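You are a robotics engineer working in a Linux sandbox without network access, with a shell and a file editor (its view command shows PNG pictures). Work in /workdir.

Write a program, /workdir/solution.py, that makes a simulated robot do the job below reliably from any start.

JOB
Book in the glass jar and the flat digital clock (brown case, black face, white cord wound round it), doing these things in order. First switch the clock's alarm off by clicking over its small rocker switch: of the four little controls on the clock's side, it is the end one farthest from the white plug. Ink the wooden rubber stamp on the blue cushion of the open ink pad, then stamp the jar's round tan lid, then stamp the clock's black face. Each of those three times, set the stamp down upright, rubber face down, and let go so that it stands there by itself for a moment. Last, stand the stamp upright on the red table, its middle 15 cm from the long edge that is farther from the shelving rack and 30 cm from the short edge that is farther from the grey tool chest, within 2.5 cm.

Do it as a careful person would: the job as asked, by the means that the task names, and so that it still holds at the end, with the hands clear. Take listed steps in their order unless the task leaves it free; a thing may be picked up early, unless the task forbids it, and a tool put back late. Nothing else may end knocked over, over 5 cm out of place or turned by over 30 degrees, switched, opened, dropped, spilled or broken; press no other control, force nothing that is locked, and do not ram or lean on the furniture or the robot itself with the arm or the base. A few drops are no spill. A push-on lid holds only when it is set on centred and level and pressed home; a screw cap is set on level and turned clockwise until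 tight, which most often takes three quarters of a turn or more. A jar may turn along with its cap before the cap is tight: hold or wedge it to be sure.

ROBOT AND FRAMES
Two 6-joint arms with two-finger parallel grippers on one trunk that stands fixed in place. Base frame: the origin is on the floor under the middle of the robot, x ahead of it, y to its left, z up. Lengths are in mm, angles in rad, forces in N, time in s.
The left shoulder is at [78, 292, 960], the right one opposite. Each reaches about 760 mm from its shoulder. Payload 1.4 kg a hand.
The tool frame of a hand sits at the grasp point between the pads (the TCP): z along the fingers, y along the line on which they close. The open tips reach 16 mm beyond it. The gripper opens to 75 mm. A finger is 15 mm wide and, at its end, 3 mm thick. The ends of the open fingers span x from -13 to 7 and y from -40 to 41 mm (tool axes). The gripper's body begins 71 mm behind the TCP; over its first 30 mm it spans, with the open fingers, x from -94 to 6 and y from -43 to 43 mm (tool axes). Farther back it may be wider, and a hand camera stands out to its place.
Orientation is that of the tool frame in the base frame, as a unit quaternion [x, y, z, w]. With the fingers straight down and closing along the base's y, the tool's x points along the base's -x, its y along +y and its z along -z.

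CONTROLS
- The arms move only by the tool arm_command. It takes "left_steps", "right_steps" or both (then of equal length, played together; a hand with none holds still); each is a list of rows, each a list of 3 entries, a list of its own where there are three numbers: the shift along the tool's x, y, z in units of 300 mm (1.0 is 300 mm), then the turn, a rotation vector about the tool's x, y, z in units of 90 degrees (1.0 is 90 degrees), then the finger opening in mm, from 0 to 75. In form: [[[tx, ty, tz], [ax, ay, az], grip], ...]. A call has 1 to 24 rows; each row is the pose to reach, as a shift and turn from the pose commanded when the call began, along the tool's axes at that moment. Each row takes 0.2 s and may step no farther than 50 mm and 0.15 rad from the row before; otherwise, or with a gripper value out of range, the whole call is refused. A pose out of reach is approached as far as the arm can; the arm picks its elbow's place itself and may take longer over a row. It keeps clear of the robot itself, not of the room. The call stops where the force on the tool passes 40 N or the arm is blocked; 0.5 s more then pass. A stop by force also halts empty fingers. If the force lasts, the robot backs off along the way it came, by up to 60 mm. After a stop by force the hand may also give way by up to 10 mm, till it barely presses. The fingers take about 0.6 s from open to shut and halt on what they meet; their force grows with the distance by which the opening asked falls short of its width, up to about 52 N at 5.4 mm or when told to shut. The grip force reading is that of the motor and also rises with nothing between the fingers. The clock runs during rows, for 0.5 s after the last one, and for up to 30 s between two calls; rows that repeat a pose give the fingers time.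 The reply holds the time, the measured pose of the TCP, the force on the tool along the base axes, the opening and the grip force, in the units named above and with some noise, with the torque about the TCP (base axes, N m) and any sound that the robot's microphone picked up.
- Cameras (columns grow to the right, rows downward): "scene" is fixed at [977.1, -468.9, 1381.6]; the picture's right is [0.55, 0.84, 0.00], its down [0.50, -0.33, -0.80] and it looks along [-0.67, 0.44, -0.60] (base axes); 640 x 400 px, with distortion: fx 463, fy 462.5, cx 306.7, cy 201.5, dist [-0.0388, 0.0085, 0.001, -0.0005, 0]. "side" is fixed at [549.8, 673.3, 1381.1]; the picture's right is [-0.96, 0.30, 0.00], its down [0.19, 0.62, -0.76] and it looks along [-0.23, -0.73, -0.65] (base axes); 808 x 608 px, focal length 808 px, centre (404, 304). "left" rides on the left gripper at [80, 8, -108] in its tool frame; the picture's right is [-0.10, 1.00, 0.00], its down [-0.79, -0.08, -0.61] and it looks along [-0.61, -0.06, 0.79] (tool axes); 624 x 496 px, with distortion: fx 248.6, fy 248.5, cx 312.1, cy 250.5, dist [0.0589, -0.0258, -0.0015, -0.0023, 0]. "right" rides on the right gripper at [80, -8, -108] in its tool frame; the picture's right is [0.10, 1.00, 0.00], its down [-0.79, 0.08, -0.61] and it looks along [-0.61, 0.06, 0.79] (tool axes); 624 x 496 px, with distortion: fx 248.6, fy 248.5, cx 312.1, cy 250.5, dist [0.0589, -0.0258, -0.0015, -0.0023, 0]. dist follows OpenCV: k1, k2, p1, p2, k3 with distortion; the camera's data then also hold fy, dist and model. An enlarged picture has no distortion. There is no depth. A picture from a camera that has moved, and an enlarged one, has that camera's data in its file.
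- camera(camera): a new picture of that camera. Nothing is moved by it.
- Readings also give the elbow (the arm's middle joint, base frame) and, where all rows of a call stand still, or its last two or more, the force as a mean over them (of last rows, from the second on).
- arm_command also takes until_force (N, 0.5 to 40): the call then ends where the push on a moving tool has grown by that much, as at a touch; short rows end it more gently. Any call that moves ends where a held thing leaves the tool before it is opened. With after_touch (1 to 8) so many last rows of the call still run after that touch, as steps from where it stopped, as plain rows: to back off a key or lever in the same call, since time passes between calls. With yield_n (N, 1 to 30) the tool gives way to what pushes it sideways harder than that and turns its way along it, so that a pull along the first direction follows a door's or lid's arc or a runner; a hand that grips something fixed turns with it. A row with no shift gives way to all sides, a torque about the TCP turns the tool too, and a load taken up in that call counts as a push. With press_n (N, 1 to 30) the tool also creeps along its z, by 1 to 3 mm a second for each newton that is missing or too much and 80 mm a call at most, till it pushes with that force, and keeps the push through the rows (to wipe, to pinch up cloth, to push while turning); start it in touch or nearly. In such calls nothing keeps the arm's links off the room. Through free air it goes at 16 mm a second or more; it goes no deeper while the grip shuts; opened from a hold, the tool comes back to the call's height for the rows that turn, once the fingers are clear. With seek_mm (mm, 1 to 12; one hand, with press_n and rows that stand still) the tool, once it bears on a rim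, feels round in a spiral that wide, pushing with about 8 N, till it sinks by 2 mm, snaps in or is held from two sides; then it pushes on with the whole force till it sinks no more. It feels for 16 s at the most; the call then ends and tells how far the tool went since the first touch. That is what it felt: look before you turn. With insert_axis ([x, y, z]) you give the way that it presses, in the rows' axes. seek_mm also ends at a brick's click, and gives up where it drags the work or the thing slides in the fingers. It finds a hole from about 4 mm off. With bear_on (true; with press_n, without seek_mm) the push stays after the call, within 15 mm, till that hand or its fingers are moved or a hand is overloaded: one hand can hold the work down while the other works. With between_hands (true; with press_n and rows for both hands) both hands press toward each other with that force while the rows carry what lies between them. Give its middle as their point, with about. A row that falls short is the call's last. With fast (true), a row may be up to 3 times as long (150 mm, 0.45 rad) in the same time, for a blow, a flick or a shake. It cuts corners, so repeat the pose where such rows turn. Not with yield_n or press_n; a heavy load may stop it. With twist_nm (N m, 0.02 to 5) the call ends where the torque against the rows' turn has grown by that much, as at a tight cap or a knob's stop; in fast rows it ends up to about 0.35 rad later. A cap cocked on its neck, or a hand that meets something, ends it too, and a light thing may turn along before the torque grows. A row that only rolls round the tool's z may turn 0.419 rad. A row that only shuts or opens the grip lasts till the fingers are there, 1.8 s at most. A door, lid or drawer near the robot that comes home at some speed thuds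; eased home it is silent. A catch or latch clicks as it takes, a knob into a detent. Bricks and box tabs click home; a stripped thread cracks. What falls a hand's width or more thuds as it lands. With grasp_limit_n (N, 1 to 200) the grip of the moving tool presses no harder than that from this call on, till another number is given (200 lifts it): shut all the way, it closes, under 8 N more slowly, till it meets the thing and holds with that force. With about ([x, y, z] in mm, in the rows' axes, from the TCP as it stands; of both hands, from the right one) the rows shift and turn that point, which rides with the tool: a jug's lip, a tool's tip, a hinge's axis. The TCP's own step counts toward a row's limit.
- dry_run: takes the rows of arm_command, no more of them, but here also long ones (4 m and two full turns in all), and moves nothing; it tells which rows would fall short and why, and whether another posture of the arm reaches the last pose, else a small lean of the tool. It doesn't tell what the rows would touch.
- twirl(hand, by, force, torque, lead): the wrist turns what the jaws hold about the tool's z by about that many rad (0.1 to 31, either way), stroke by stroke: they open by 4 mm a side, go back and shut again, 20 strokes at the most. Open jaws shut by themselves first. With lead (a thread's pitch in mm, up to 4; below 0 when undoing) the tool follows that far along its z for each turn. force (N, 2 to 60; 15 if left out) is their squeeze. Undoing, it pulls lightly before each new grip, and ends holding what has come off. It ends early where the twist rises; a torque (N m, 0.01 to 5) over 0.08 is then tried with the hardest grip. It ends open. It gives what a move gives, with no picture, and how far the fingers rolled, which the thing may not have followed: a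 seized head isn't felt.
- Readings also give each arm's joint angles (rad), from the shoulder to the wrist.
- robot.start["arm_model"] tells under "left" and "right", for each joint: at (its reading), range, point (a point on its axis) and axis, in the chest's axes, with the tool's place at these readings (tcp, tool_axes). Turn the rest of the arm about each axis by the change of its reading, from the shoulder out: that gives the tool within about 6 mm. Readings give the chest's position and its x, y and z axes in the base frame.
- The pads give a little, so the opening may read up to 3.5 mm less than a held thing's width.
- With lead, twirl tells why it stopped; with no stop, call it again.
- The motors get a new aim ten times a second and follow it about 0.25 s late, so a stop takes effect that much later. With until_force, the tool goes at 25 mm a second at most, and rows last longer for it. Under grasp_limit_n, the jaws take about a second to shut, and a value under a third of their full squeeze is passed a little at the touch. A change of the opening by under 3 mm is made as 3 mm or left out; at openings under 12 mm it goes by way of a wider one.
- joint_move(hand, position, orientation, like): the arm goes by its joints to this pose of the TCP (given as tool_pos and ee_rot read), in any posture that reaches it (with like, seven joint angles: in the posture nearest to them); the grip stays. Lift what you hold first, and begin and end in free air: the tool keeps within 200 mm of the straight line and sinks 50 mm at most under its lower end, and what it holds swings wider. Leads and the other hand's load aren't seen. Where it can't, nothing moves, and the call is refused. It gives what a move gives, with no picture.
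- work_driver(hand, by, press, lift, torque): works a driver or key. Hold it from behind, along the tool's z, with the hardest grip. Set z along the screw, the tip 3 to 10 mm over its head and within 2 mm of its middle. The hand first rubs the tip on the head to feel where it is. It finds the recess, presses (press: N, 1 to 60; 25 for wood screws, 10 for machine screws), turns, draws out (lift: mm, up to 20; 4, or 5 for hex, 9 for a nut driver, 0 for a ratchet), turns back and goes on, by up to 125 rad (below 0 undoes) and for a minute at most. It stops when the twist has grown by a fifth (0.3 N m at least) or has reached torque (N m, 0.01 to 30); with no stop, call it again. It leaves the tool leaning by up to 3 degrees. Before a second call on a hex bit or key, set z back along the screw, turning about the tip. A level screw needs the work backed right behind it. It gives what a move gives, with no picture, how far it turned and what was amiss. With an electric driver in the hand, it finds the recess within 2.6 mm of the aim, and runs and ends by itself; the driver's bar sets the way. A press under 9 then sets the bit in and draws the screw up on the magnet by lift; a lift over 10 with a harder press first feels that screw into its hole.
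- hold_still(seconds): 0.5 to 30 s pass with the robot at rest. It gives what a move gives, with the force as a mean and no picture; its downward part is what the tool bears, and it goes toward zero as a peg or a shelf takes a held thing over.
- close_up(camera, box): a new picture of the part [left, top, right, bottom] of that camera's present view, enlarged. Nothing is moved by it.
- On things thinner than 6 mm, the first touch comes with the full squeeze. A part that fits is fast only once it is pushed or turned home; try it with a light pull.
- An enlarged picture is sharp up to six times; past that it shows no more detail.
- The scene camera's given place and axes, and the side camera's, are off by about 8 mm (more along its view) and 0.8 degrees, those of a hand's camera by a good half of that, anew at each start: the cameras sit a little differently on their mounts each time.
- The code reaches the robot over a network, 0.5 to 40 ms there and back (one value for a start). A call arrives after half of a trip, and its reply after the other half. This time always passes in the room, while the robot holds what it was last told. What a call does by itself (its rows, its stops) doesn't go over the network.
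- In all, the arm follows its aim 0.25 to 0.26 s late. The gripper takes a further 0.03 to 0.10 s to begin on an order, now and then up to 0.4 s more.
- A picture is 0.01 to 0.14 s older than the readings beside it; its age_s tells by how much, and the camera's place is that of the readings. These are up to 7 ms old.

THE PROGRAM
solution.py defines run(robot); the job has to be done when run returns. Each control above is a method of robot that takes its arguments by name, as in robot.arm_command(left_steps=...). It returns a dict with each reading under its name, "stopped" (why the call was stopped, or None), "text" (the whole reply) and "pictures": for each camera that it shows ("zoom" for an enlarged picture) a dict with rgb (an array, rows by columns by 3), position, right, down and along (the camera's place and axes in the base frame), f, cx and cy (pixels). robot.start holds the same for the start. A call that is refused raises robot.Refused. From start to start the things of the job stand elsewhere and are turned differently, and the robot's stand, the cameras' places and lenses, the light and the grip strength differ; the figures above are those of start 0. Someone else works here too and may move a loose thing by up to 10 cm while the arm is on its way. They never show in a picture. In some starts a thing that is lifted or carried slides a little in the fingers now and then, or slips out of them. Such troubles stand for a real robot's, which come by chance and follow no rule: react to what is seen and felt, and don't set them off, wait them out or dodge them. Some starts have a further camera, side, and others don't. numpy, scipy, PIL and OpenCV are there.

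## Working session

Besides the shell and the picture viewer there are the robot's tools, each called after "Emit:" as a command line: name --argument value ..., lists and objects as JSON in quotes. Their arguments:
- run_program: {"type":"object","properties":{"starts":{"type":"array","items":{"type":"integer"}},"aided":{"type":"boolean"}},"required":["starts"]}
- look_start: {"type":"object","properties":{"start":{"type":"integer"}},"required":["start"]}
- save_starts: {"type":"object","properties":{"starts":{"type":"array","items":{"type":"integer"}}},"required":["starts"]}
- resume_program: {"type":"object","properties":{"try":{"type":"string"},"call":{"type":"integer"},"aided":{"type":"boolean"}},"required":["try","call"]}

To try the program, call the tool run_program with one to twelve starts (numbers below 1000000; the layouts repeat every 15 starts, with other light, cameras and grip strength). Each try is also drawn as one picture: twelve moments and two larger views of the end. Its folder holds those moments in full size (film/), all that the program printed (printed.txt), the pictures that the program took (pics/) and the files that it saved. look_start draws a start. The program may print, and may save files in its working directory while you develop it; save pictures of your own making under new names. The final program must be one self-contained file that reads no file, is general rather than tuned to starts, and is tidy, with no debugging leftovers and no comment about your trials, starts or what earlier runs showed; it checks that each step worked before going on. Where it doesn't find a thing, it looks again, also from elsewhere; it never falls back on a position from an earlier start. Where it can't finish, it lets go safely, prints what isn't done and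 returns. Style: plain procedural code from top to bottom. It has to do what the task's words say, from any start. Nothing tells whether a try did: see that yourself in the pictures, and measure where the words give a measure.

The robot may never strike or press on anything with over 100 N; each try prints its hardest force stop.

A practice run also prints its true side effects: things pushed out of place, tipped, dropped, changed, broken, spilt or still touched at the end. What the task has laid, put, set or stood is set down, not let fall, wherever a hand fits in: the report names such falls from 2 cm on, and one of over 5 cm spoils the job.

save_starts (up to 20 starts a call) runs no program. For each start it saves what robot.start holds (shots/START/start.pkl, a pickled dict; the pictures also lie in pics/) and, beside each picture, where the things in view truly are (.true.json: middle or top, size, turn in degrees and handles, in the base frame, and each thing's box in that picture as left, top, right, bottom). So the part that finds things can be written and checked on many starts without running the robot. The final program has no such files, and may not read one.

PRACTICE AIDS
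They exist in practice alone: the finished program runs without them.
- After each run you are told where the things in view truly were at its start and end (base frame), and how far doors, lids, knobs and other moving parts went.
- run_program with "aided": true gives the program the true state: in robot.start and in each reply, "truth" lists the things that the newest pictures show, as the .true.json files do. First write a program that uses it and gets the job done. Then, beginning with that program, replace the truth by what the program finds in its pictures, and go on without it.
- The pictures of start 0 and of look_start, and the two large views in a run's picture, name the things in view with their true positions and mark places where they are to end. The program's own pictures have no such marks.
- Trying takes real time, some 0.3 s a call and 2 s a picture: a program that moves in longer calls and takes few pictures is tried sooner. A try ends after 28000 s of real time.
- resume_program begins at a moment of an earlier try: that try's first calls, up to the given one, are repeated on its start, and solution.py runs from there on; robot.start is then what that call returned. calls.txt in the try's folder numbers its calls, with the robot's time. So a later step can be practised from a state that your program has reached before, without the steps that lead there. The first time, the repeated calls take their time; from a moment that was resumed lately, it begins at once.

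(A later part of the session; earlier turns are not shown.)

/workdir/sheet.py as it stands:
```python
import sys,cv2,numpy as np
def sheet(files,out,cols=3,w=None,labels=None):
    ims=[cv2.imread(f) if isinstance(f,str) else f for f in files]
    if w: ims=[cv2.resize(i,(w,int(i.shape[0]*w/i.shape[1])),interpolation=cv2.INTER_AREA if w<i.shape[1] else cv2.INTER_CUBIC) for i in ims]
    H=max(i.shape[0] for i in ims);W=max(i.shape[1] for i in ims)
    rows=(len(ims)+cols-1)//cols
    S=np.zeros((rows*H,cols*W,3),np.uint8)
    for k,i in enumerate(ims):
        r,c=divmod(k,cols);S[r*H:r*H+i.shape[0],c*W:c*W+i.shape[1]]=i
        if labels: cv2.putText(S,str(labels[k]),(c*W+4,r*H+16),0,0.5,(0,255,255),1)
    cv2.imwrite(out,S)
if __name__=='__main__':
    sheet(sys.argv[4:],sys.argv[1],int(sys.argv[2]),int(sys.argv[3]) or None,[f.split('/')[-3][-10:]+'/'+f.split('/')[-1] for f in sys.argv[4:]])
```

View /workdir/v/a.png

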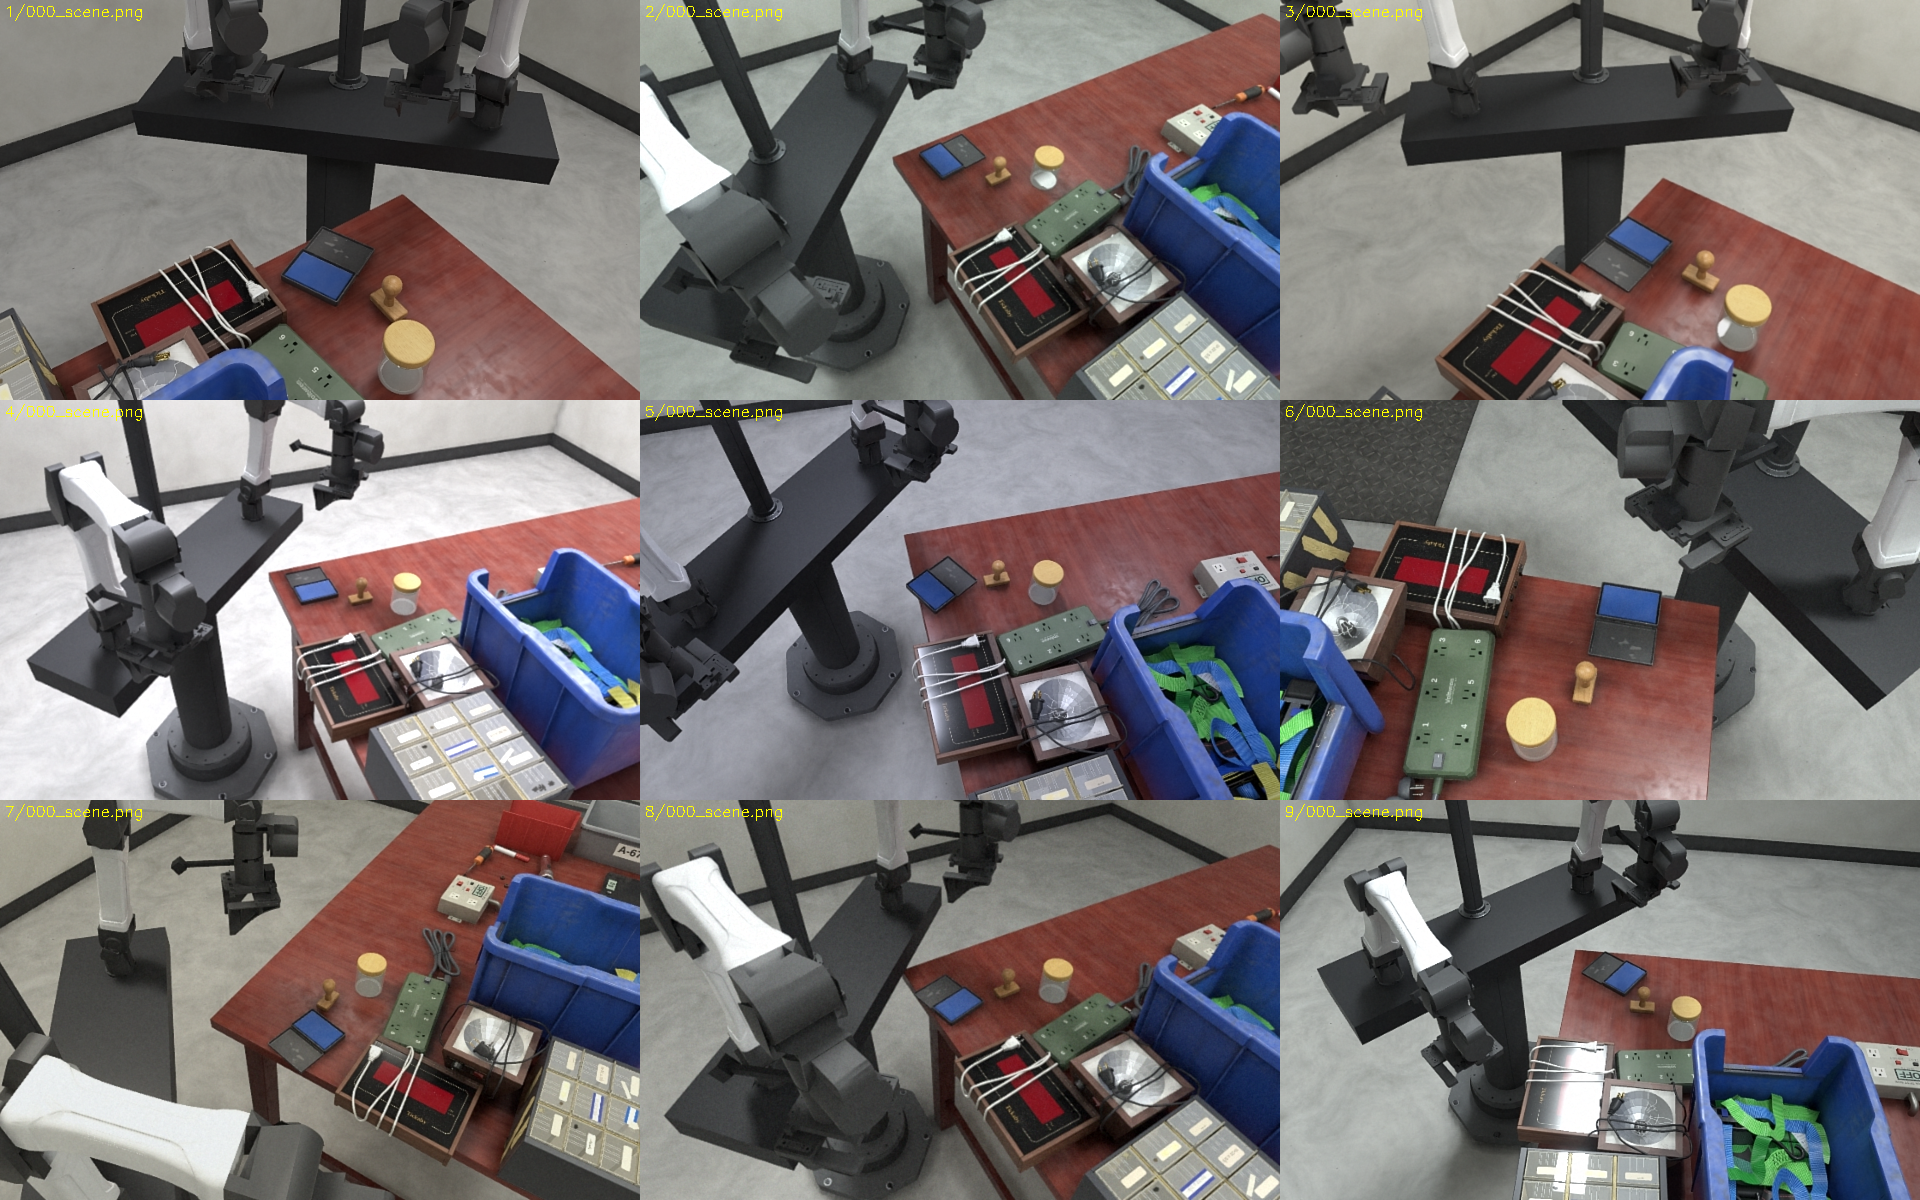

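View /workdir/v/b.png

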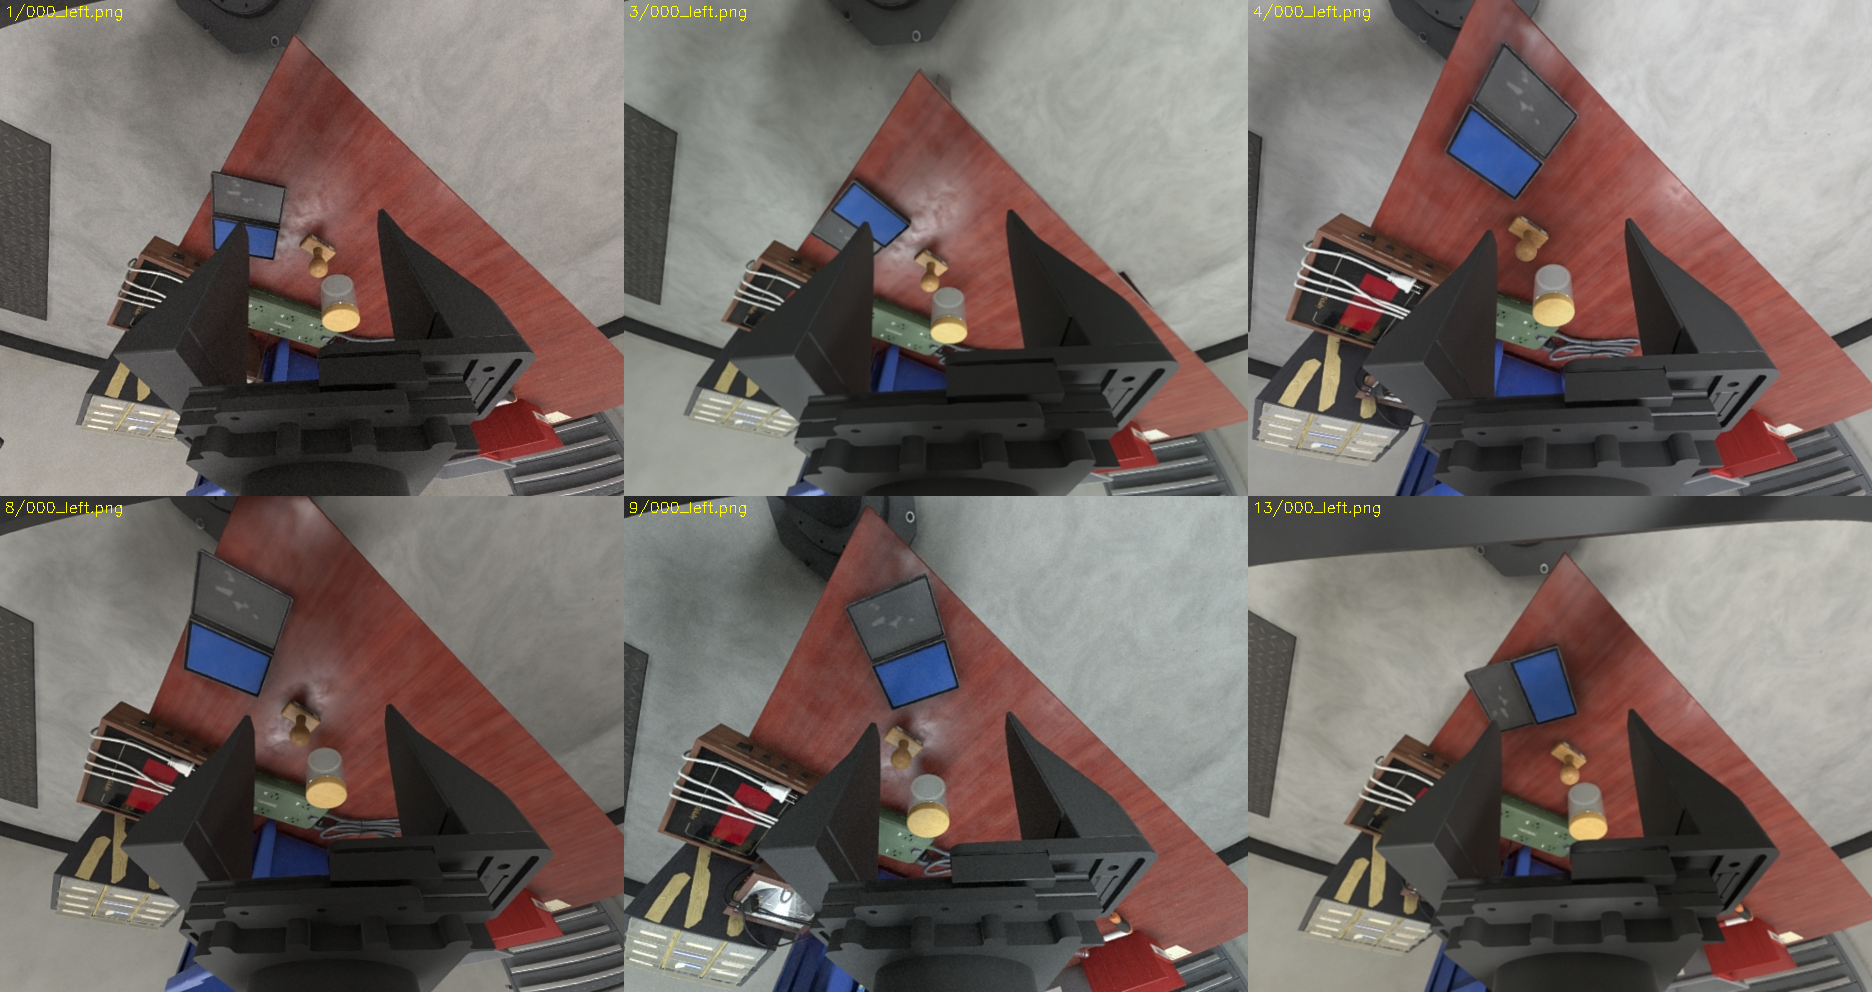

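View /workdir/v/c.png

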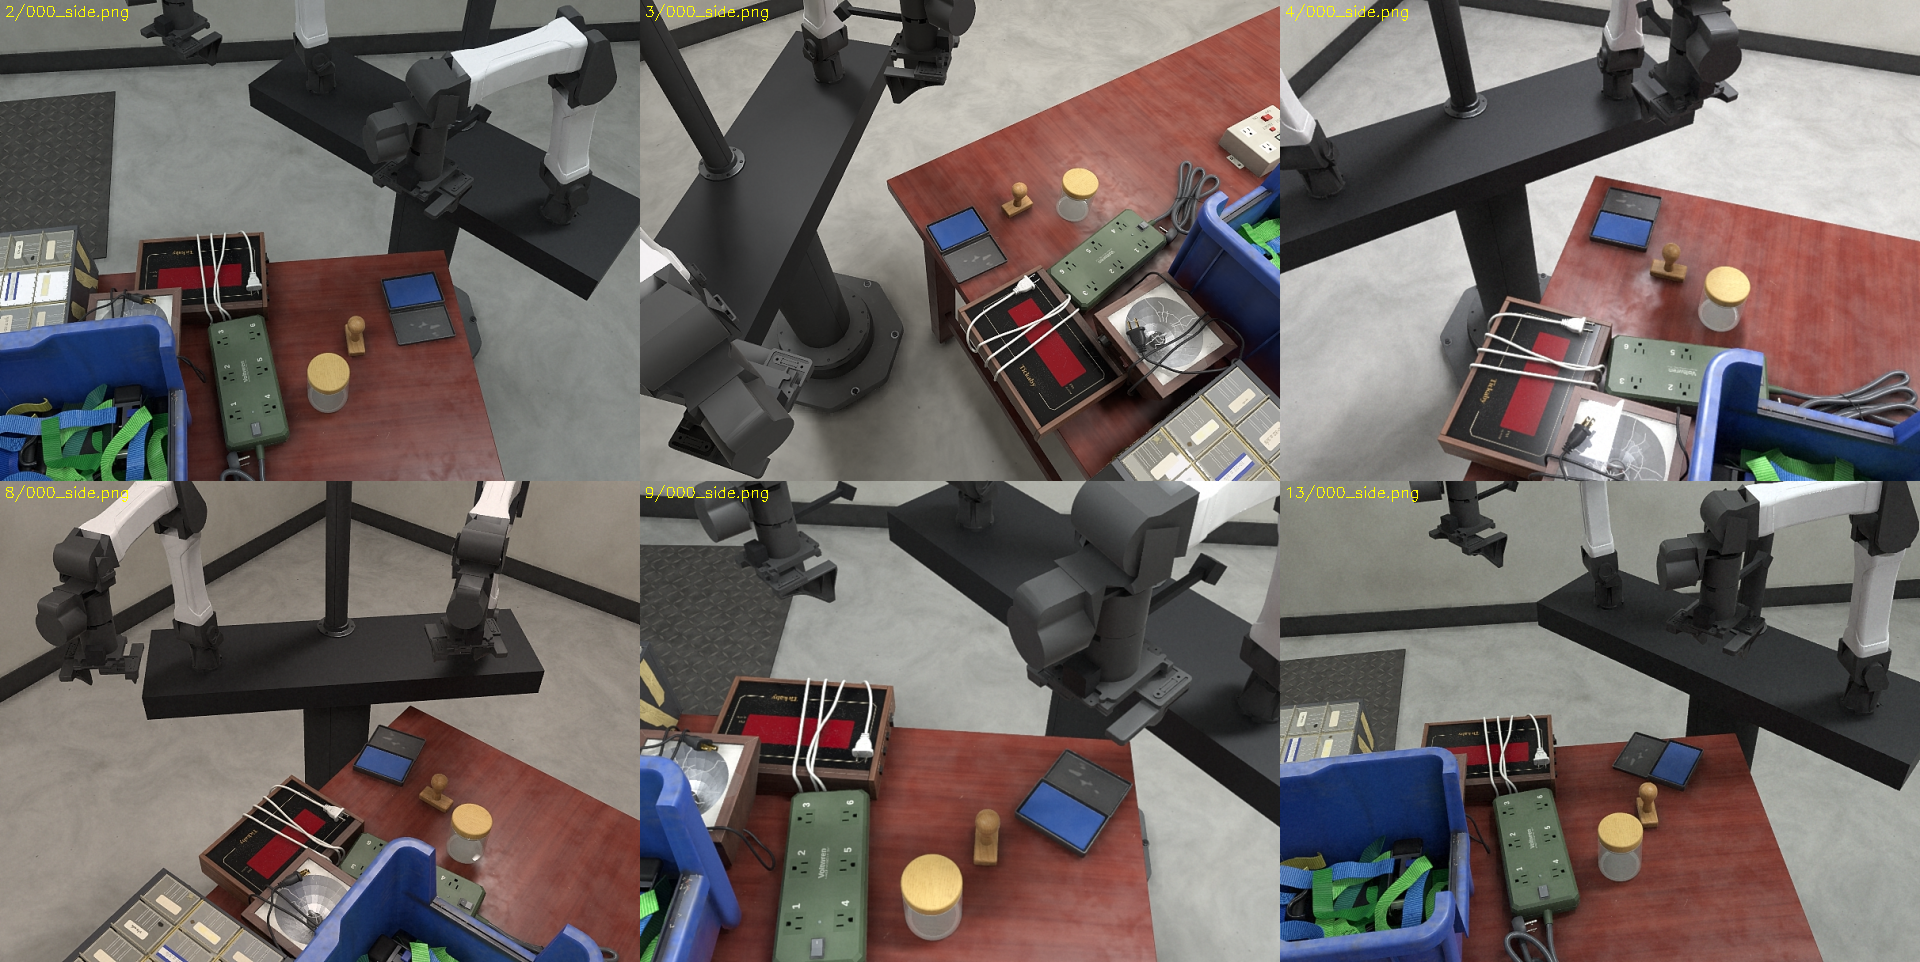

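```bash
cd /workdir; cat > solution.py <<'E'
import numpy as np, pickle, cv2, time
from scipy.spatial.transform import Rotation as Rot
def proj(p,X):
    d=np.array(X,float)-p['position']
    return np.array([p['cx']+p['f']*d@p['right']/(d@p['along']),p['cy']+p['f']*d@p['down']/(d@p['along'])])
def pose(r,h): return np.array(r[h+'_tool_pos']),Rot.from_quat(r[h+'_ee_rot']).as_matrix()
def tool(az,tilt):
    az,tilt=np.radians([az,tilt])
    f=np.array([np.cos(az),np.sin(az),0]);z=f*np.sin(tilt)+np.array([0,0,-np.cos(tilt)])
    y=np.array([-np.sin(az),np.cos(az),0])
    return np.column_stack([np.cross(y,z),y,z])
def run(robot):
    r=robot.start
    print([m for m in dir(robot) if not m.startswith('_')])
    side=r['pictures']['side']
    for X,w in (([490,-80,786],60),([495,142,799],60),([586,-161,810],130)):
        c=proj(side,X)
        z=robot.close_up(camera='side',box=[int(c[0]-w),int(c[1]-w),int(c[0]+w),int(c[1]+w)])
        print(z['text']); print({k:(v if k!='rgb' else v.shape) for k,v in z['pictures']['zoom'].items()})
    def go(h,p,R,g):
        nonlocal r
        p0,R0=pose(r,h)
        t=R0.T@(np.array(p)-p0);a=Rot.from_matrix(R0.T@R).as_rotvec()
        n=int(max(np.linalg.norm(t)/30,np.linalg.norm(a)/0.1,1))+1
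        n=min(n,24)
        rows=[[list(t*k/n/300),list(a*k/n/(np.pi/2)),g] for k in range(1,n+1)]
        t0=time.time()
        r=robot.arm_command(**{h+'_steps':rows})
        print('took',time.time()-t0,list(r['pictures']),'target',p); print(r['text'])
        p1,R1=pose(r,h)
        print('ERR',p1-p,np.degrees(Rot.from_matrix(R1@R.T).as_rotvec()))
    go('left',[400,-30,900],tool(-45,30),75)
    go('left',[400,-30,900],tool(-45,30),75)
    z=robot.camera(camera='left')
    print(z['text'], list(z))
    go('left',[425,-65,830],tool(-45,40),0)
    z=robot.camera(camera='left')
    z=robot.close_up(camera='left',box=[212,130,412,330])
    print({k:(v if k!='rgb' else v.shape) for k,v in z['pictures']['zoom'].items()})
    z=robot.close_up(camera='left',box=[0,0,624,496])
    print({k:(v if k!='rgb' else v.shape) for k,v in z['pictures']['zoom'].items()})
    go('left',[350,150,1000],tool(-10,10),75)
    go('right',[600,-160,950],tool(20,25),75)
    z=robot.camera(camera='right')
    z=robot.close_up(camera='right',box=[162,50,462,350])
E
```

```text
(no output)
```

Emit:
run_program --starts '[0]' --aided true

```text
start 0: the program ran to its end; ended at 11 s after 14 calls; force stops 0; side effects: none; picture: runs/002_start0/film.png
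truly, at the start (base frame, mm): alarm switch middle [469.0, -100.0, 786.0], turned to 12.0 degrees (shut -12.0, open 12.0); rubber stamp middle [495.0, 142.0, 799.0], turned -135.0 degrees; ink pad top [367.0, 229.0, 774.0], turned -163.0 degrees; lid middle [608.0, 170.0, 837.0], turned -135.0 degrees; digital clock middle [586.0, -161.0, 785.0], turned -135.0 degrees; red table top [1115.0, 386.0, 760.0], turned -135.0 degrees; ink pad middle [377.0, 194.0, 768.0], turned -163.0 degrees; frosted glass jar middle [608.0, 170.0, 797.0], turned -135.0 degrees; minute button middle [513.0, -58.0, 786.0], slid to -0.0 (shut 0.0, open 2.0); hour button middle [537.0, -34.0, 786.0], slid to -0.0 (shut 0.0, open 2.0); alarm set button middle [493.0, -78.0, 786.0], slid to -0.0 (shut 0.0, open 2.0); clock plug middle [544.0, -62.0, 814.0], turned -42.0 degrees; number 6 strip outlet middle [616.0, 7.0, 789.0], slid to -0.0 (shut 0.0, open 0.0)
truly, at the end (base frame, mm): alarm switch middle [469.0, -100.0, 786.0], turned to 12.0 degrees (shut -12.0, open 12.0); rubber stamp middle [495.0, 142.0, 799.0], turned -135.0 degrees; ink pad top [367.0, 229.0, 774.0], turned -163.0 degrees; lid middle [608.0, 170.0, 837.0], turned -135.0 degrees; digital clock middle [586.0, -161.0, 785.0], turned -135.0 degrees; strobe plug middle [723.0, -150.0, 888.0], turned 19.0 degrees; flash rate dial middle [684.0, -149.0, 838.0], turned to 0.0 degrees (shut 0.0, open 270.0); clock cord middle [562.0, -140.0, 792.0]; strobe switch middle [717.0, -178.0, 840.0], turned to -12.0 degrees (shut -12.0, open 12.0); clock plug middle [544.0, -62.0, 814.0], turned -42.0 degrees; upright masking tape strip middle [721.0, -319.0, 862.0], turned -132.0 degrees; alarm set button middle [493.0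, -78.0, 786.0], slid to -0.0 (shut 0.0, open 2.0); minute button middle [513.0, -58.0, 786.0], slid to -0.0 (shut 0.0, open 2.0); hour button middle [537.0, -34.0, 786.0], slid to -0.0 (shut 0.0, open 2.0); strobe light middle [768.0, -124.0, 817.0], turned -135.0 degrees; ink pad middle [377.0, 194.0, 768.0], turned -163.0 degrees
truly, parts that move: alarm switch turns from -12 (shut) to 12 (open) degrees: 12 at the start, 12 to 12 on the way, 12 at the end; minute button slides from 0 (shut) to 2 (open) mm: -0 at the start, -0 to -0 on the way, -0 at the end; hour button slides from 0 (shut) to 2 (open) mm: -0 at the start, -0 to -0 on the way, -0 at the end; alarm set button slides from 0 (shut) to 2 (open) mm: -0 at the start, -0 to -0 on the way, -0 at the end; number 6 strip outlet slides from 0 (shut) to 0 (open) mm: -0 at the start, -0 to -0 on the way, -0 at the end; number 3 strip outlet slides from 0 (shut) to 0 (open) mm: -0 at the start, -0 to -0 on the way, -0 at the end; number 5 strip outlet slides from 0 (shut) to 0 (open) mm: -0 at the start, -0 to -0 on the way, -0 at the end; flash rate dial turns from 0 (shut) to 270 (open) degrees: 0 at the start, 0 to 0 on the way, 0 at the end
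3.   3.5] [-0.63491098 -0.33905027 -0.49356152]
{'position': array([344.8,  30.7, 861.9]), 'right': array([0.7623, 0.6444, 0.0598]), 'down': array([ 0.0848, -0.191 ,  0.9779]), 'along': array([ 0.6417, -0.7404, -0.2003]), 'f': 623.4, 'cx': 311.5, 'cy': 298.0, 'age_s': 0.024, 'rgb': (497, 624, 3)}
{'position': array([344.8,  30.7, 861.9]), 'right': array([0.7623, 0.6444, 0.0597]), 'down': array([ 0.0849, -0.191 ,  0.9779]), 'along': array([ 0.6416, -0.7405, -0.2003]), 'f': 236.9, 'cx': 305.8, 'cy': 248.5, 'age_s': 0.041, 'rgb': (497, 624, 3)}
took 1.7640602588653564 [] target [350, 150, 1000]
time: 7.7
left_tool_pos: [342.4, 148.4, 990.2]
left_ee_rot: [0.093, 0.993, -0.004, 0.077]
left_wrist_force: [2.9, -1.7, -0.7]
left_wrist_torque: [-0.01, -0.07, 0.0]
left_grip_width: 74.3
left_finger_force: 0.0
left_joint angles: [0.48, 0.213, 0.0, 1.534, 1.251, 1.621, 0.288]
left_elbow: [127.0, 265.0, 1218.0]
right_tool_pos: [285.7, -430.6, 1011.5]
right_ee_rot: [0.001, 1.0, -0.007, 0.001]
right_wrist_force: [-0.9, -0.9, 0.0]
right_wrist_torque: [0.0, -0.01, -0.02]
right_grip_width: 75.0
right_finger_force: 0.0
right_joint angles: [-0.445, 0.105, 0.0, 1.59, 1.44, 1.583, -0.443]
right_elbow: [103.0, -320.0, 1223.1]
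left joints allow a turn about the tool's z of: [2.443, -1.745]
chest position: [-0.1, 0.2, 960.0]
chest axes: [[1.0, 0.0, 0.0], [0.0, 1.0, 0.0], [0.0, 0.0, 1.0]]
ERR [-7.6 -1.6 -9.8] [ 0.56849423  1.08166146 -0.66897434]
took 2.160754680633545 [] target [600, -160, 950]
time: 11.0
left_tool_pos: [342.5, 148.5, 990.3]
left_ee_rot: [0.093, 0.993, -0.004, 0.077]
left_wrist_force: [-0.5, -0.2, -2.0]
left_wrist_torque: [-0.01, 0.03, -0.04]
left_grip_width: 74.3
left_finger_force: 0.1
left_joint angles: [0.48, 0.213, 0.0, 1.532, 1.251, 1.621, 0.29]
left_elbow: [127.0, 265.0, 1218.0]
right_tool_pos: [585.2, -173.2, 959.9]
right_ee_rot: [-0.161, 0.963, 0.037, 0.213]
right_wrist_force: [-1.9, -0.9, -0.5]
right_wrist_torque: [0.03, -0.05, 0.06]
right_grip_width: 75.0
right_finger_force: 0.1
right_joint angles: [0.23, 1.068, 0.0, 0.295, 1.344, 1.524, -0.093]
right_elbow: [304.9, -242.9, 1087.0]
right hand out of reach, approached as far as the arm can: row 14 (row 14: the arm can't take that pose from this posture; short by 20.0 mm and 0.017 rad)
right joints allow a turn about the tool's z of: [0.524, -0.349]
chest position: [-0.1, 0.2, 960.0]
chest axes: [[1.0, 0.0, 0.0], [0.0, 1.0, 0.0], [0.0, 0.0, 1.0]]
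ERR [-14.8 -13.2   9.9] [ 0.13445965  0.07959602 -0.98348258]
```

```bash
cd /workdir; d=runs/002_start0; ls $d $d/pics; cat $d/calls.txt; head -c 5000 $d/printed.txt | grep -v '^right_\|^chest'; python3 sheet.py v/a.png 3 640 $(ls $d/pics/*.png | grep -v 000_)
```

```text
runs/002_start0:
calls.txt
film
film.png
pics
printed.txt
solution.py

runs/002_start0/pics:
000_left.json
000_left.png
000_right.json
000_right.png
000_scene.json
000_scene.png
000_side.json
000_side.png
001_zoom.json
001_zoom.png
002_zoom.json
002_zoom.png
003_zoom.json
003_zoom.png
006_left.json
006_left.png
008_left.json
008_left.png
010_zoom.json
010_zoom.png
011_zoom.json
011_zoom.png
015_right.json
015_right.png
016_zoom.json
016_zoom.png
1 0.1 s close_up
2 0.1 s close_up
3 0.2 s close_up
4 2.7 s arm_command
5 3.7 s arm_command
6 3.7 s camera
7 5.0 s arm_command
8 5.0 s camera
9 5.1 s close_up
10 5.1 s close_up
11 7.7 s arm_command
12 11.0 s arm_command
13 11.1 s camera
14 11.1 s close_up
['Refused', 'start']
5.07 times; it has an f, cx and cy of its own
{'position': array([ 549.8,  673.3, 1381.1]), 'right': array([-0.9553,  0.2955,  0.    ]), 'down': array([ 0.1915,  0.6191, -0.7616]), 'along': array([-0.2251, -0.7276, -0.6481]), 'f': 4092.1, 'cx': 1123.5, 'cy': 410.4, 'age_s': 0.031, 'rgb': (608, 808, 3)}
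5.07 times; it has an f, cx and cy of its own
{'position': array([ 549.8,  673.3, 1381.1]), 'right': array([-0.9553,  0.2955,  0.    ]), 'down': array([ 0.1915,  0.6191, -0.7616]), 'along': array([-0.2251, -0.7276, -0.6481]), 'f': 4092.1, 'cx': 956.3, 'cy': -243.2, 'age_s': 0.047, 'rgb': (608, 808, 3)}
2.34 times; it has an f, cx and cy of its own
{'position': array([ 549.8,  673.3, 1381.1]), 'right': array([-0.9553,  0.2955,  0.    ]), 'down': array([ 0.1915,  0.6191, -0.7616]), 'along': array([-0.2251, -0.7276, -0.6481]), 'f': 1888.7, 'cx': 944.7, 'cy': 451.3, 'age_s': 0.04, 'rgb': (608, 808, 3)}
took 1.8834829330444336 [] target [400, -30, 900]
time: 2.7
left_tool_pos: [399.0, -28.7, 901.0]
left_ee_rot: [0.366, 0.895, -0.097, 0.237]
left_wrist_force: [0.8, -1.1, -0.1]
left_wrist_torque: [0.07, 0.06, 0.11]
left_grip_width: 75.0
left_finger_force: 0.1
left_joint angles: [0.77, 0.499, 0.0, 1.553, 0.571, 1.567, -0.007]
left_elbow: [165.0, 197.9, 1192.1]
left joints allow a turn about the tool's z of: [2.094, -2.094]
ERR [-1.   1.3  1. ] [0.22851394 0.24245301 0.5146699 ]
took 0.6595613956451416 [] target [400, -30, 900]
time: 3.7
left_tool_pos: [400.7, -29.8, 901.3]
left_ee_rot: [0.369, 0.892, -0.097, 0.242]
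left_wrist_force: [-2.7, 3.7, 0.1]
left_wrist_torque: [0.04, 0.01, 0.06]
left_grip_width: 75.0
left_finger_force: 0.0
left_joint angles: [0.77, 0.501, 0.0, 1.553, 0.56, 1.567, -0.012]
left_elbow: [165.0, 197.9, 1192.1]
left joints allow a turn about the tool's z of: [2.094, -2.094]
ERR [0.7 0.2 1.3] [ 0.06494627 -0.38507915  0.13771613]
taken ['stopped', 'text', 'taken', 'truth', 'pictures']
took 0.9851405620574951 [] target [425, -65, 830]
time: 5.0
left_tool_pos: [431.0, -68.0, 833.5]
left_ee_rot: [0.362, 0.865, -0.136, 0.32]
left_wrist_force: [2.4, -1.4, 2.4]
left_wrist_torque: [0.1, 0.02, -0.08]
left_grip_width: 0.0
left_finger_force: 36.7
left_joint angles: [0.778, 0.653, 0.0, 1.679, 0.099, 1.559, -0.01]
left_elbow: [187.9, 173.0, 1169.9]
left joints allow a turn about the tool's z of: [2.094, -2.094]
ERR [ 6.  -3.   3.5] [-0.63491098 -0.33905027 -0.49356152]
{'position': array([344.8,  30.7, 861.9]), 'right': array([0.7623, 0.6444, 0.0598]), 'down': array([ 0.0848, -0.191 ,  0.9779]), 'along': array([ 0.6417, -0.7404, -0.2003]), 'f': 623.4, 'cx': 311.5, 'cy': 298.0, 'age_s': 0.024, 'rgb': (497, 624, 3)}
{'position': array([344.8,  30.7, 861.9]), 'right': array([0.7623, 0.6444, 0.0597]), 'down': array([ 0.0849, -0.191 ,  0.9779]), 'along': array([ 0.6416, -0.7405, -0.2003]), 'f': 236.9, 'cx': 305.8, 'cy': 248.5, 'age_s': 0.041, 'rgb': (497, 624, 3)}
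took 1.7640602588653564 [] target [350, 150, 1000]
time: 7.7
left_tool_pos: [342.4, 148.4, 990.2]
left_ee_rot: [0.093, 0.993, -0.004, 0.077]
left_wrist_force: [2.9, -1.7, -0.7]
left_wrist_torque: [-0.01, -0.07, 0.0]
left_grip_width: 74.3
left_finger_force: 0.0
left_joint angles: [0.48, 0.213, 0.0, 1.534, 1.251, 1.621, 0.288]
left_elbow: [127.0, 265.0, 1218.0]
left joints allow a turn about the tool's z of: [2.443, -1.745]
ERR 
```

View /workdir/v/a.png

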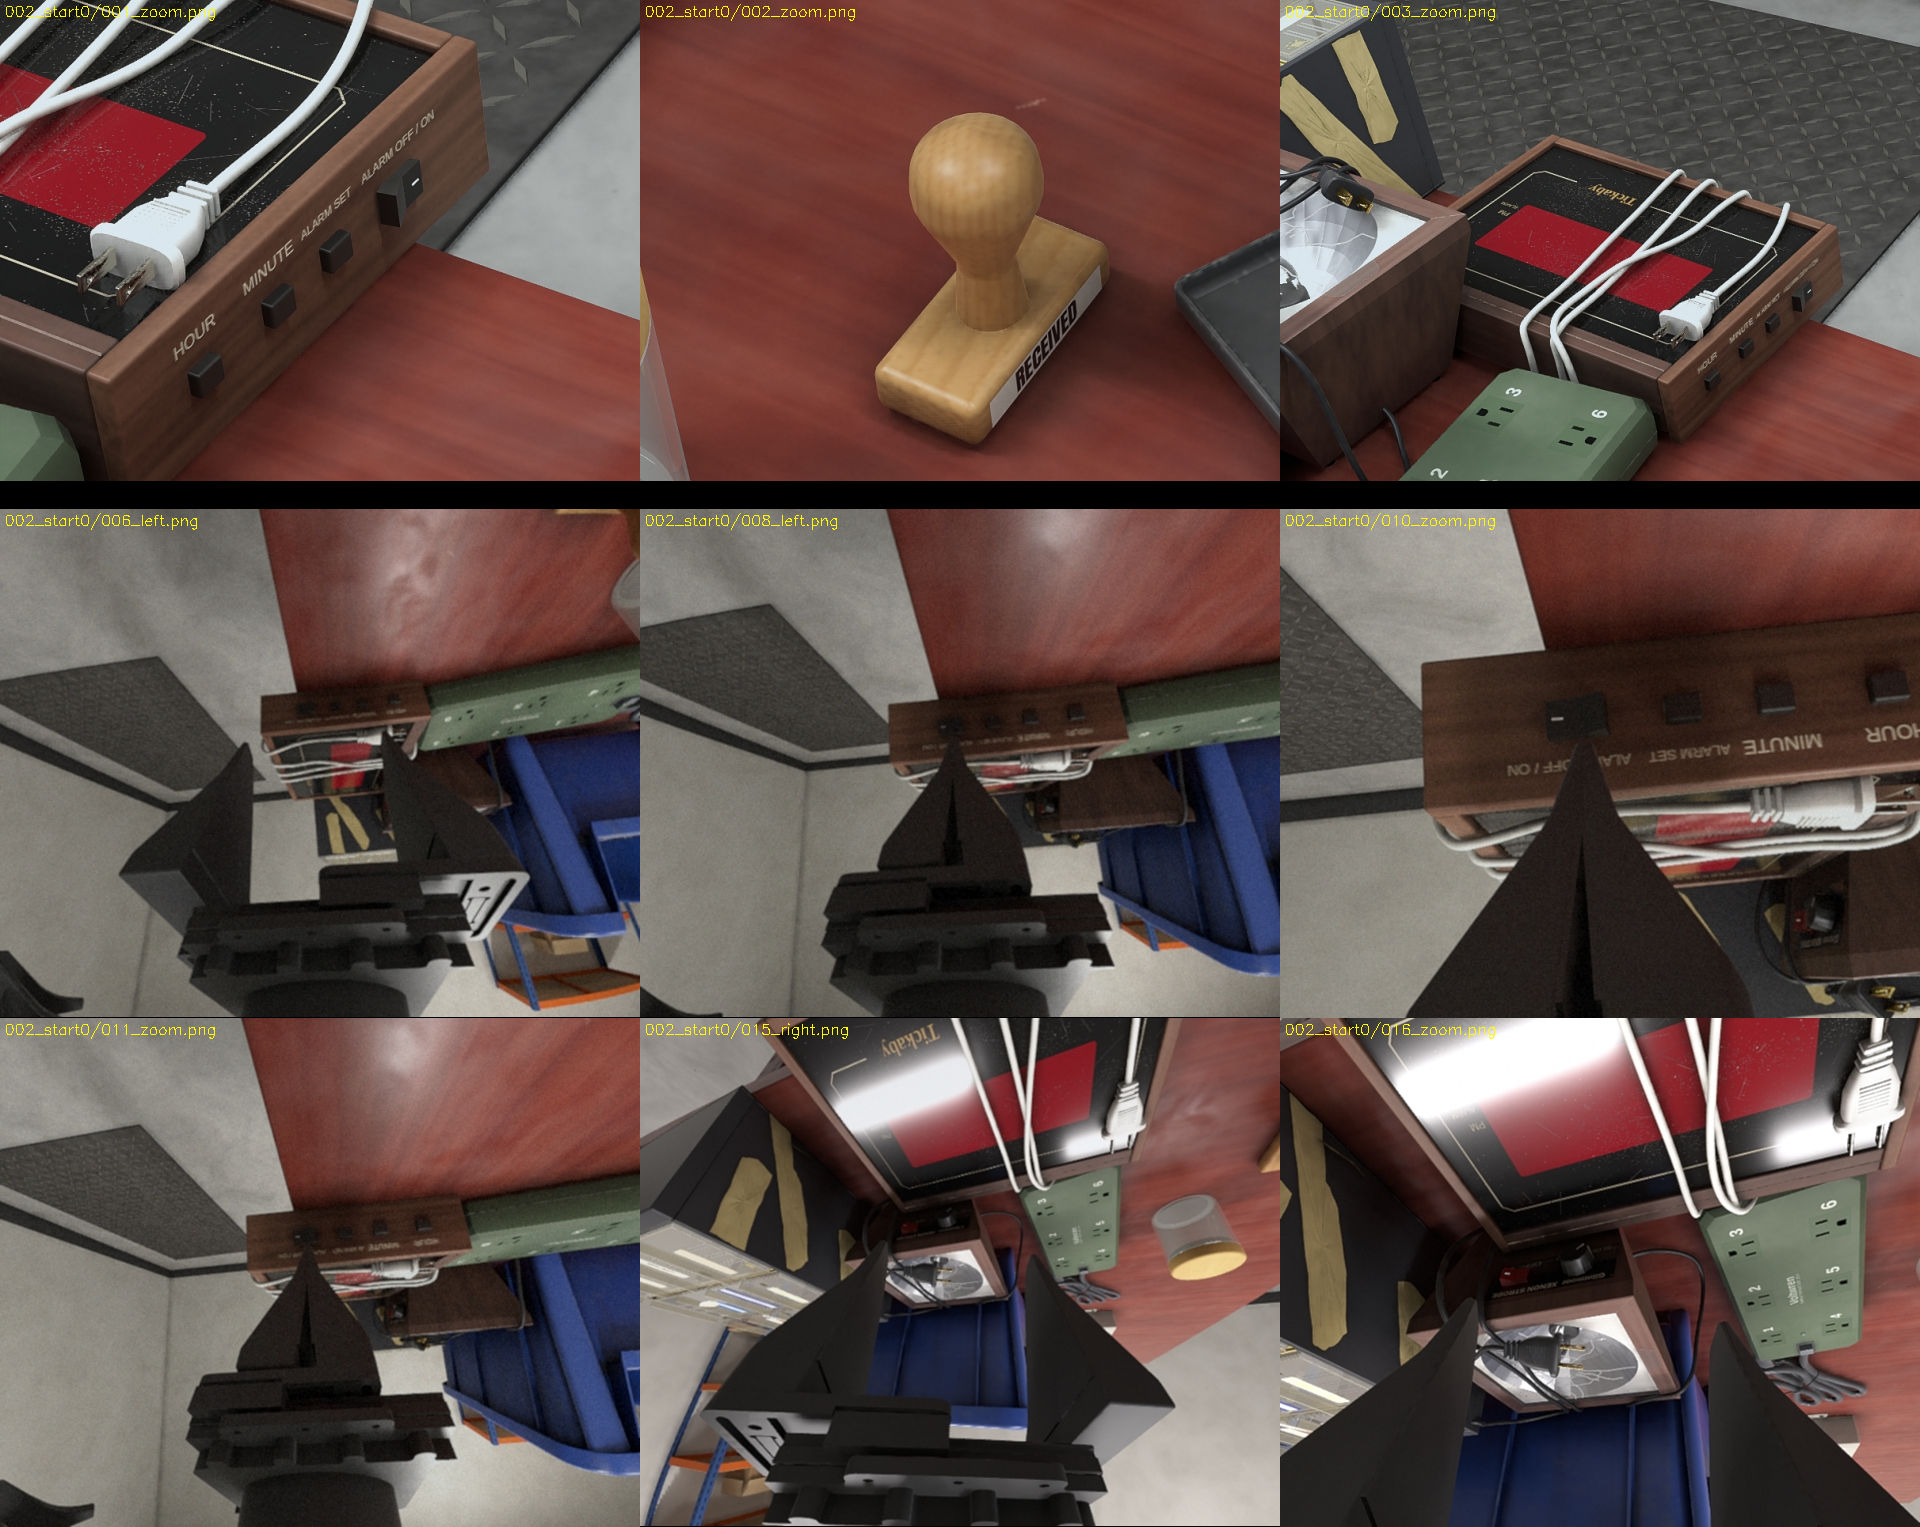

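```bash
cd /workdir; cat > kin.py <<'E'
import numpy as np, pickle
from scipy.spatial.transform import Rotation as Rot
from scipy.optimize import least_squares
def rotv(v): return Rot.from_rotvec(v).as_matrix()
def fk(m,q):
    R=np.eye(3);t=np.zeros(3)
    for i in range(7):
        a=np.array(m['axis'][i]);
        if not a.any(): continue
        Ri=rotv(a/np.linalg.norm(a)*(q[i]-m['at'][i]));p=np.array(m['point'][i])
        t=t+R@(p-Ri@p);R=R@Ri
    return R@np.array(m['tcp'])+t+[0,0,960],R@np.array(m['tool_axes']).T
def ik(m,p,R):
    idx=[0,1,3,4,5,6];rg=np.array(m['range'])[idx]
    def f(x):
        q=np.zeros(7);q[idx]=x;a,B=fk(m,q)
        return np.r_[a-p,200*Rot.from_matrix(B@R.T).as_rotvec()]
    s=least_squares(f,np.array(m['at'])[idx],bounds=(rg[:,0],rg[:,1]))
    q=np.zeros(7);q[idx]=s.x
    return q,np.linalg.norm(s.fun)
def tool(az,tilt):
    az,tilt=np.radians([az,tilt])
    f=np.array([np.cos(az),np.sin(az),0]);z=f*np.sin(tilt)+np.array([0,0,-np.cos(tilt)])
    y=np.array([-np.sin(az),np.cos(az),0])
    return np.column_stack([np.cross(y,z),y,z])
if __name__=='__main__':
    M=pickle.load(open('shots/0/start.pkl','rb'))['arm_model']
    print(fk(M['left'],[0.778, 0.653, 0.0, 1.679, 0.099, 1.559, -0.01]))
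    for h,name,p in [('left','jar',(643,134,911)),('left','jar+',(643,134,950)),('left','jar moved',(720,100,911)),('left','stamp',(530,106,821)),('left','pad near',(295,120,835)),('left','pad near up',(295,120,940)),('left','pad far',(485,90,835)),('left','goal',(558,290,821)),('left','switch',(505,-130,790)),('right','clock',(680,-230,871)),('right','clock+',(680,-230,920)),('right','mid',(500,60,821)),('right','stamp',(530,177,821)),('right','jar',(573,134,911)),('right','jar',(608,170,911)),('left','clock',(560,-200,871)),('left','clock',(630,-200,871))]:
        b=np.array([60,300 if h=='left' else -300]);d=np.array(p[:2])-b;az=np.degrees(np.arctan2(d[1],d[0]))
        out=[]
        for t in range(0,91,10):
            q,e=ik(M[h],np.array(p,float),tool(az,t))
            out.append('%d:%s'%(t,'%.2f'%q[3] if e<1 else '--'))
        print(h,name,int(np.hypot(*d)),' '.join(out))
E
python3 kin.py
```

```text
(array([431.14378254, -67.84089515, 833.32188868]), array([[-0.53299384,  0.71259219,  0.45621389],
       [ 0.53893142,  0.70157522, -0.46621048],
       [-0.65228507, -0.00262121, -0.75797376]]))
left jar 606 0:-- 10:-- 20:-- 30:-- 40:0.84 50:1.25 60:1.52 70:1.71 80:1.84 90:1.91
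left jar+ 606 0:-- 10:-- 20:-- 30:-- 40:0.61 50:1.13 60:1.44 70:1.66 80:1.81 90:1.91
left jar moved 689 0:-- 10:-- 20:-- 30:-- 40:-- 50:-- 60:0.81 70:1.14 80:1.33 90:1.42
left stamp 508 0:-- 10:0.72 20:1.19 30:1.50 40:1.76 50:1.96 60:2.13 70:2.24 80:2.30 90:--
left pad near 296 0:1.94 10:2.13 20:2.32 30:2.50 40:2.68 50:2.85 60:3.01 70:-- 80:-- 90:--
left pad near up 296 0:1.68 10:1.86 20:2.03 30:2.21 40:2.38 50:2.56 60:2.73 70:2.91 80:-- 90:--
left pad far 474 0:0.52 10:1.08 20:1.42 30:1.69 40:1.92 50:2.12 60:2.28 70:2.40 80:2.47 90:--
left goal 498 0:-- 10:0.87 20:1.27 30:1.57 40:1.81 50:2.02 60:2.18 70:2.29 80:2.35 90:--
left switch 618 0:-- 10:-- 20:-- 30:-- 40:0.99 50:1.32 60:1.53 70:1.66 80:1.73 90:1.73
right clock 623 0:-- 10:-- 20:-- 30:-- 40:0.76 50:1.19 60:1.46 70:1.64 80:1.76 90:1.80
right clock+ 623 0:-- 10:-- 20:-- 30:-- 40:0.47 50:1.07 60:1.38 70:1.60 80:1.74 90:1.82
right mid 568 0:-- 10:-- 20:0.24 30:1.04 40:1.39 50:1.63 60:1.82 70:1.95 80:2.03 90:2.03
right stamp 669 0:-- 10:-- 20:-- 30:-- 40:-- 50:0.80 60:1.15 70:1.35 80:1.45 90:1.48
right jar 671 0:-- 10:-- 20:-- 30:-- 40:-- 50:0.36 60:1.01 70:1.28 80:1.45 90:1.54
right jar 721 0:-- 10:-- 20:-- 30:-- 40:-- 50:-- 60:-- 70:0.79 80:1.05 90:1.17
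left clock 707 0:-- 10:-- 20:-- 30:-- 40:-- 50:-- 60:0.64 70:1.02 80:1.20 90:1.27
left clock 758 0:-- 10:-- 20:-- 30:-- 40:-- 50:-- 60:-- 70:-- 80:0.57 90:0.74
```

```bash
cd /workdir; cat > solution.py <<'E'
import numpy as np, pickle, cv2, time
from scipy.spatial.transform import Rotation as Rot
def pose(r,h): return np.array(r[h+'_tool_pos']),Rot.from_quat(r[h+'_ee_rot']).as_matrix()
def tool(az,tilt):
    az,tilt=np.radians([az,tilt])
    f=np.array([np.cos(az),np.sin(az),0]);z=f*np.sin(tilt)+np.array([0,0,-np.cos(tilt)])
    y=np.array([-np.sin(az),np.cos(az),0])
    return np.column_stack([np.cross(y,z),y,z])
def run(robot):
    r=robot.start
    cmd={h:pose(r,h) for h in ('left','right')}
    log=[]
    def go(h,p,R,g):
        nonlocal r
        p=np.array(p,float)
        p0,R0=cmd[h]
        t=R0.T@(p-p0);a=Rot.from_matrix(R0.T@R).as_rotvec()
        n=min(int(max(np.linalg.norm(t)/30,np.linalg.norm(a)/0.1,1))+1,23)
        rows=[[list(t*k/n/300),list(a*k/n/(np.pi/2)),g] for k in range(1,n+1)]
        r=robot.arm_command(**{h+'_steps':rows+rows[-1:]})
        cmd[h]=(p,R)
        p1,R1=pose(r,h)
        print(h,p,'ERR',(p1-p).round(1),np.degrees(Rot.from_matrix(R1@R.T).as_rotvec()).round(1),r[h+'_wrist_force'],r['stopped'],'reach' in r['text'])
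    def snap(h):
        z=robot.camera(camera=h)
        log.append((h,{k:v for k,v in r.items() if k!='pictures'},z))
    def rad(h,p,t,da=0):
        return tool(np.degrees(np.arctan2(p[1]-(300 if h=='left' else -300),p[0]-60))+da,t)
    for p,t,da,g in [((300,170,1050),0,0,75),((400,120,1080),0,0,0),((450,60,1100),10,0,0),((350,150,950),20,0,75),((350,150,950),45,0,75),((400,170,900),45,0,75),((440,160,880),45,0,75),((380,200,900),30,20,75),((380,200,900),30,-20,75),((500,180,950),45,0,75),((560,170,930),50,0,75),((480,50,950),45,0,75),((400,-20,900),45,0,75),((420,-50,850),45,0,0),((400,200,920),45,0,75),((300,220,900),45,0,75),((350,150,950),45,0,75),((300,300,1050),10,0,75)]:
        go('left',p,rad('left',p,t,da),g);snap('left')
    for p,t,da,g in [((380,-150,1050),0,0,75),((450,-100,1080),5,0,0),((400,-50,950),30,0,75),((400,0,900),45,0,75),((440,50,880),45,0,75),((480,-120,950),45,0,75),((550,-200,950),45,0,75),((600,-200,900),45,0,75),((520,-220,980),25,0,75),((400,0,950),45,0,75)]:
        go('right',p,rad('right',p,t,da),g);snap('right')
    pickle.dump((robot.start,log),open('log.pkl','wb'))
E
```

```text
(no output)
```

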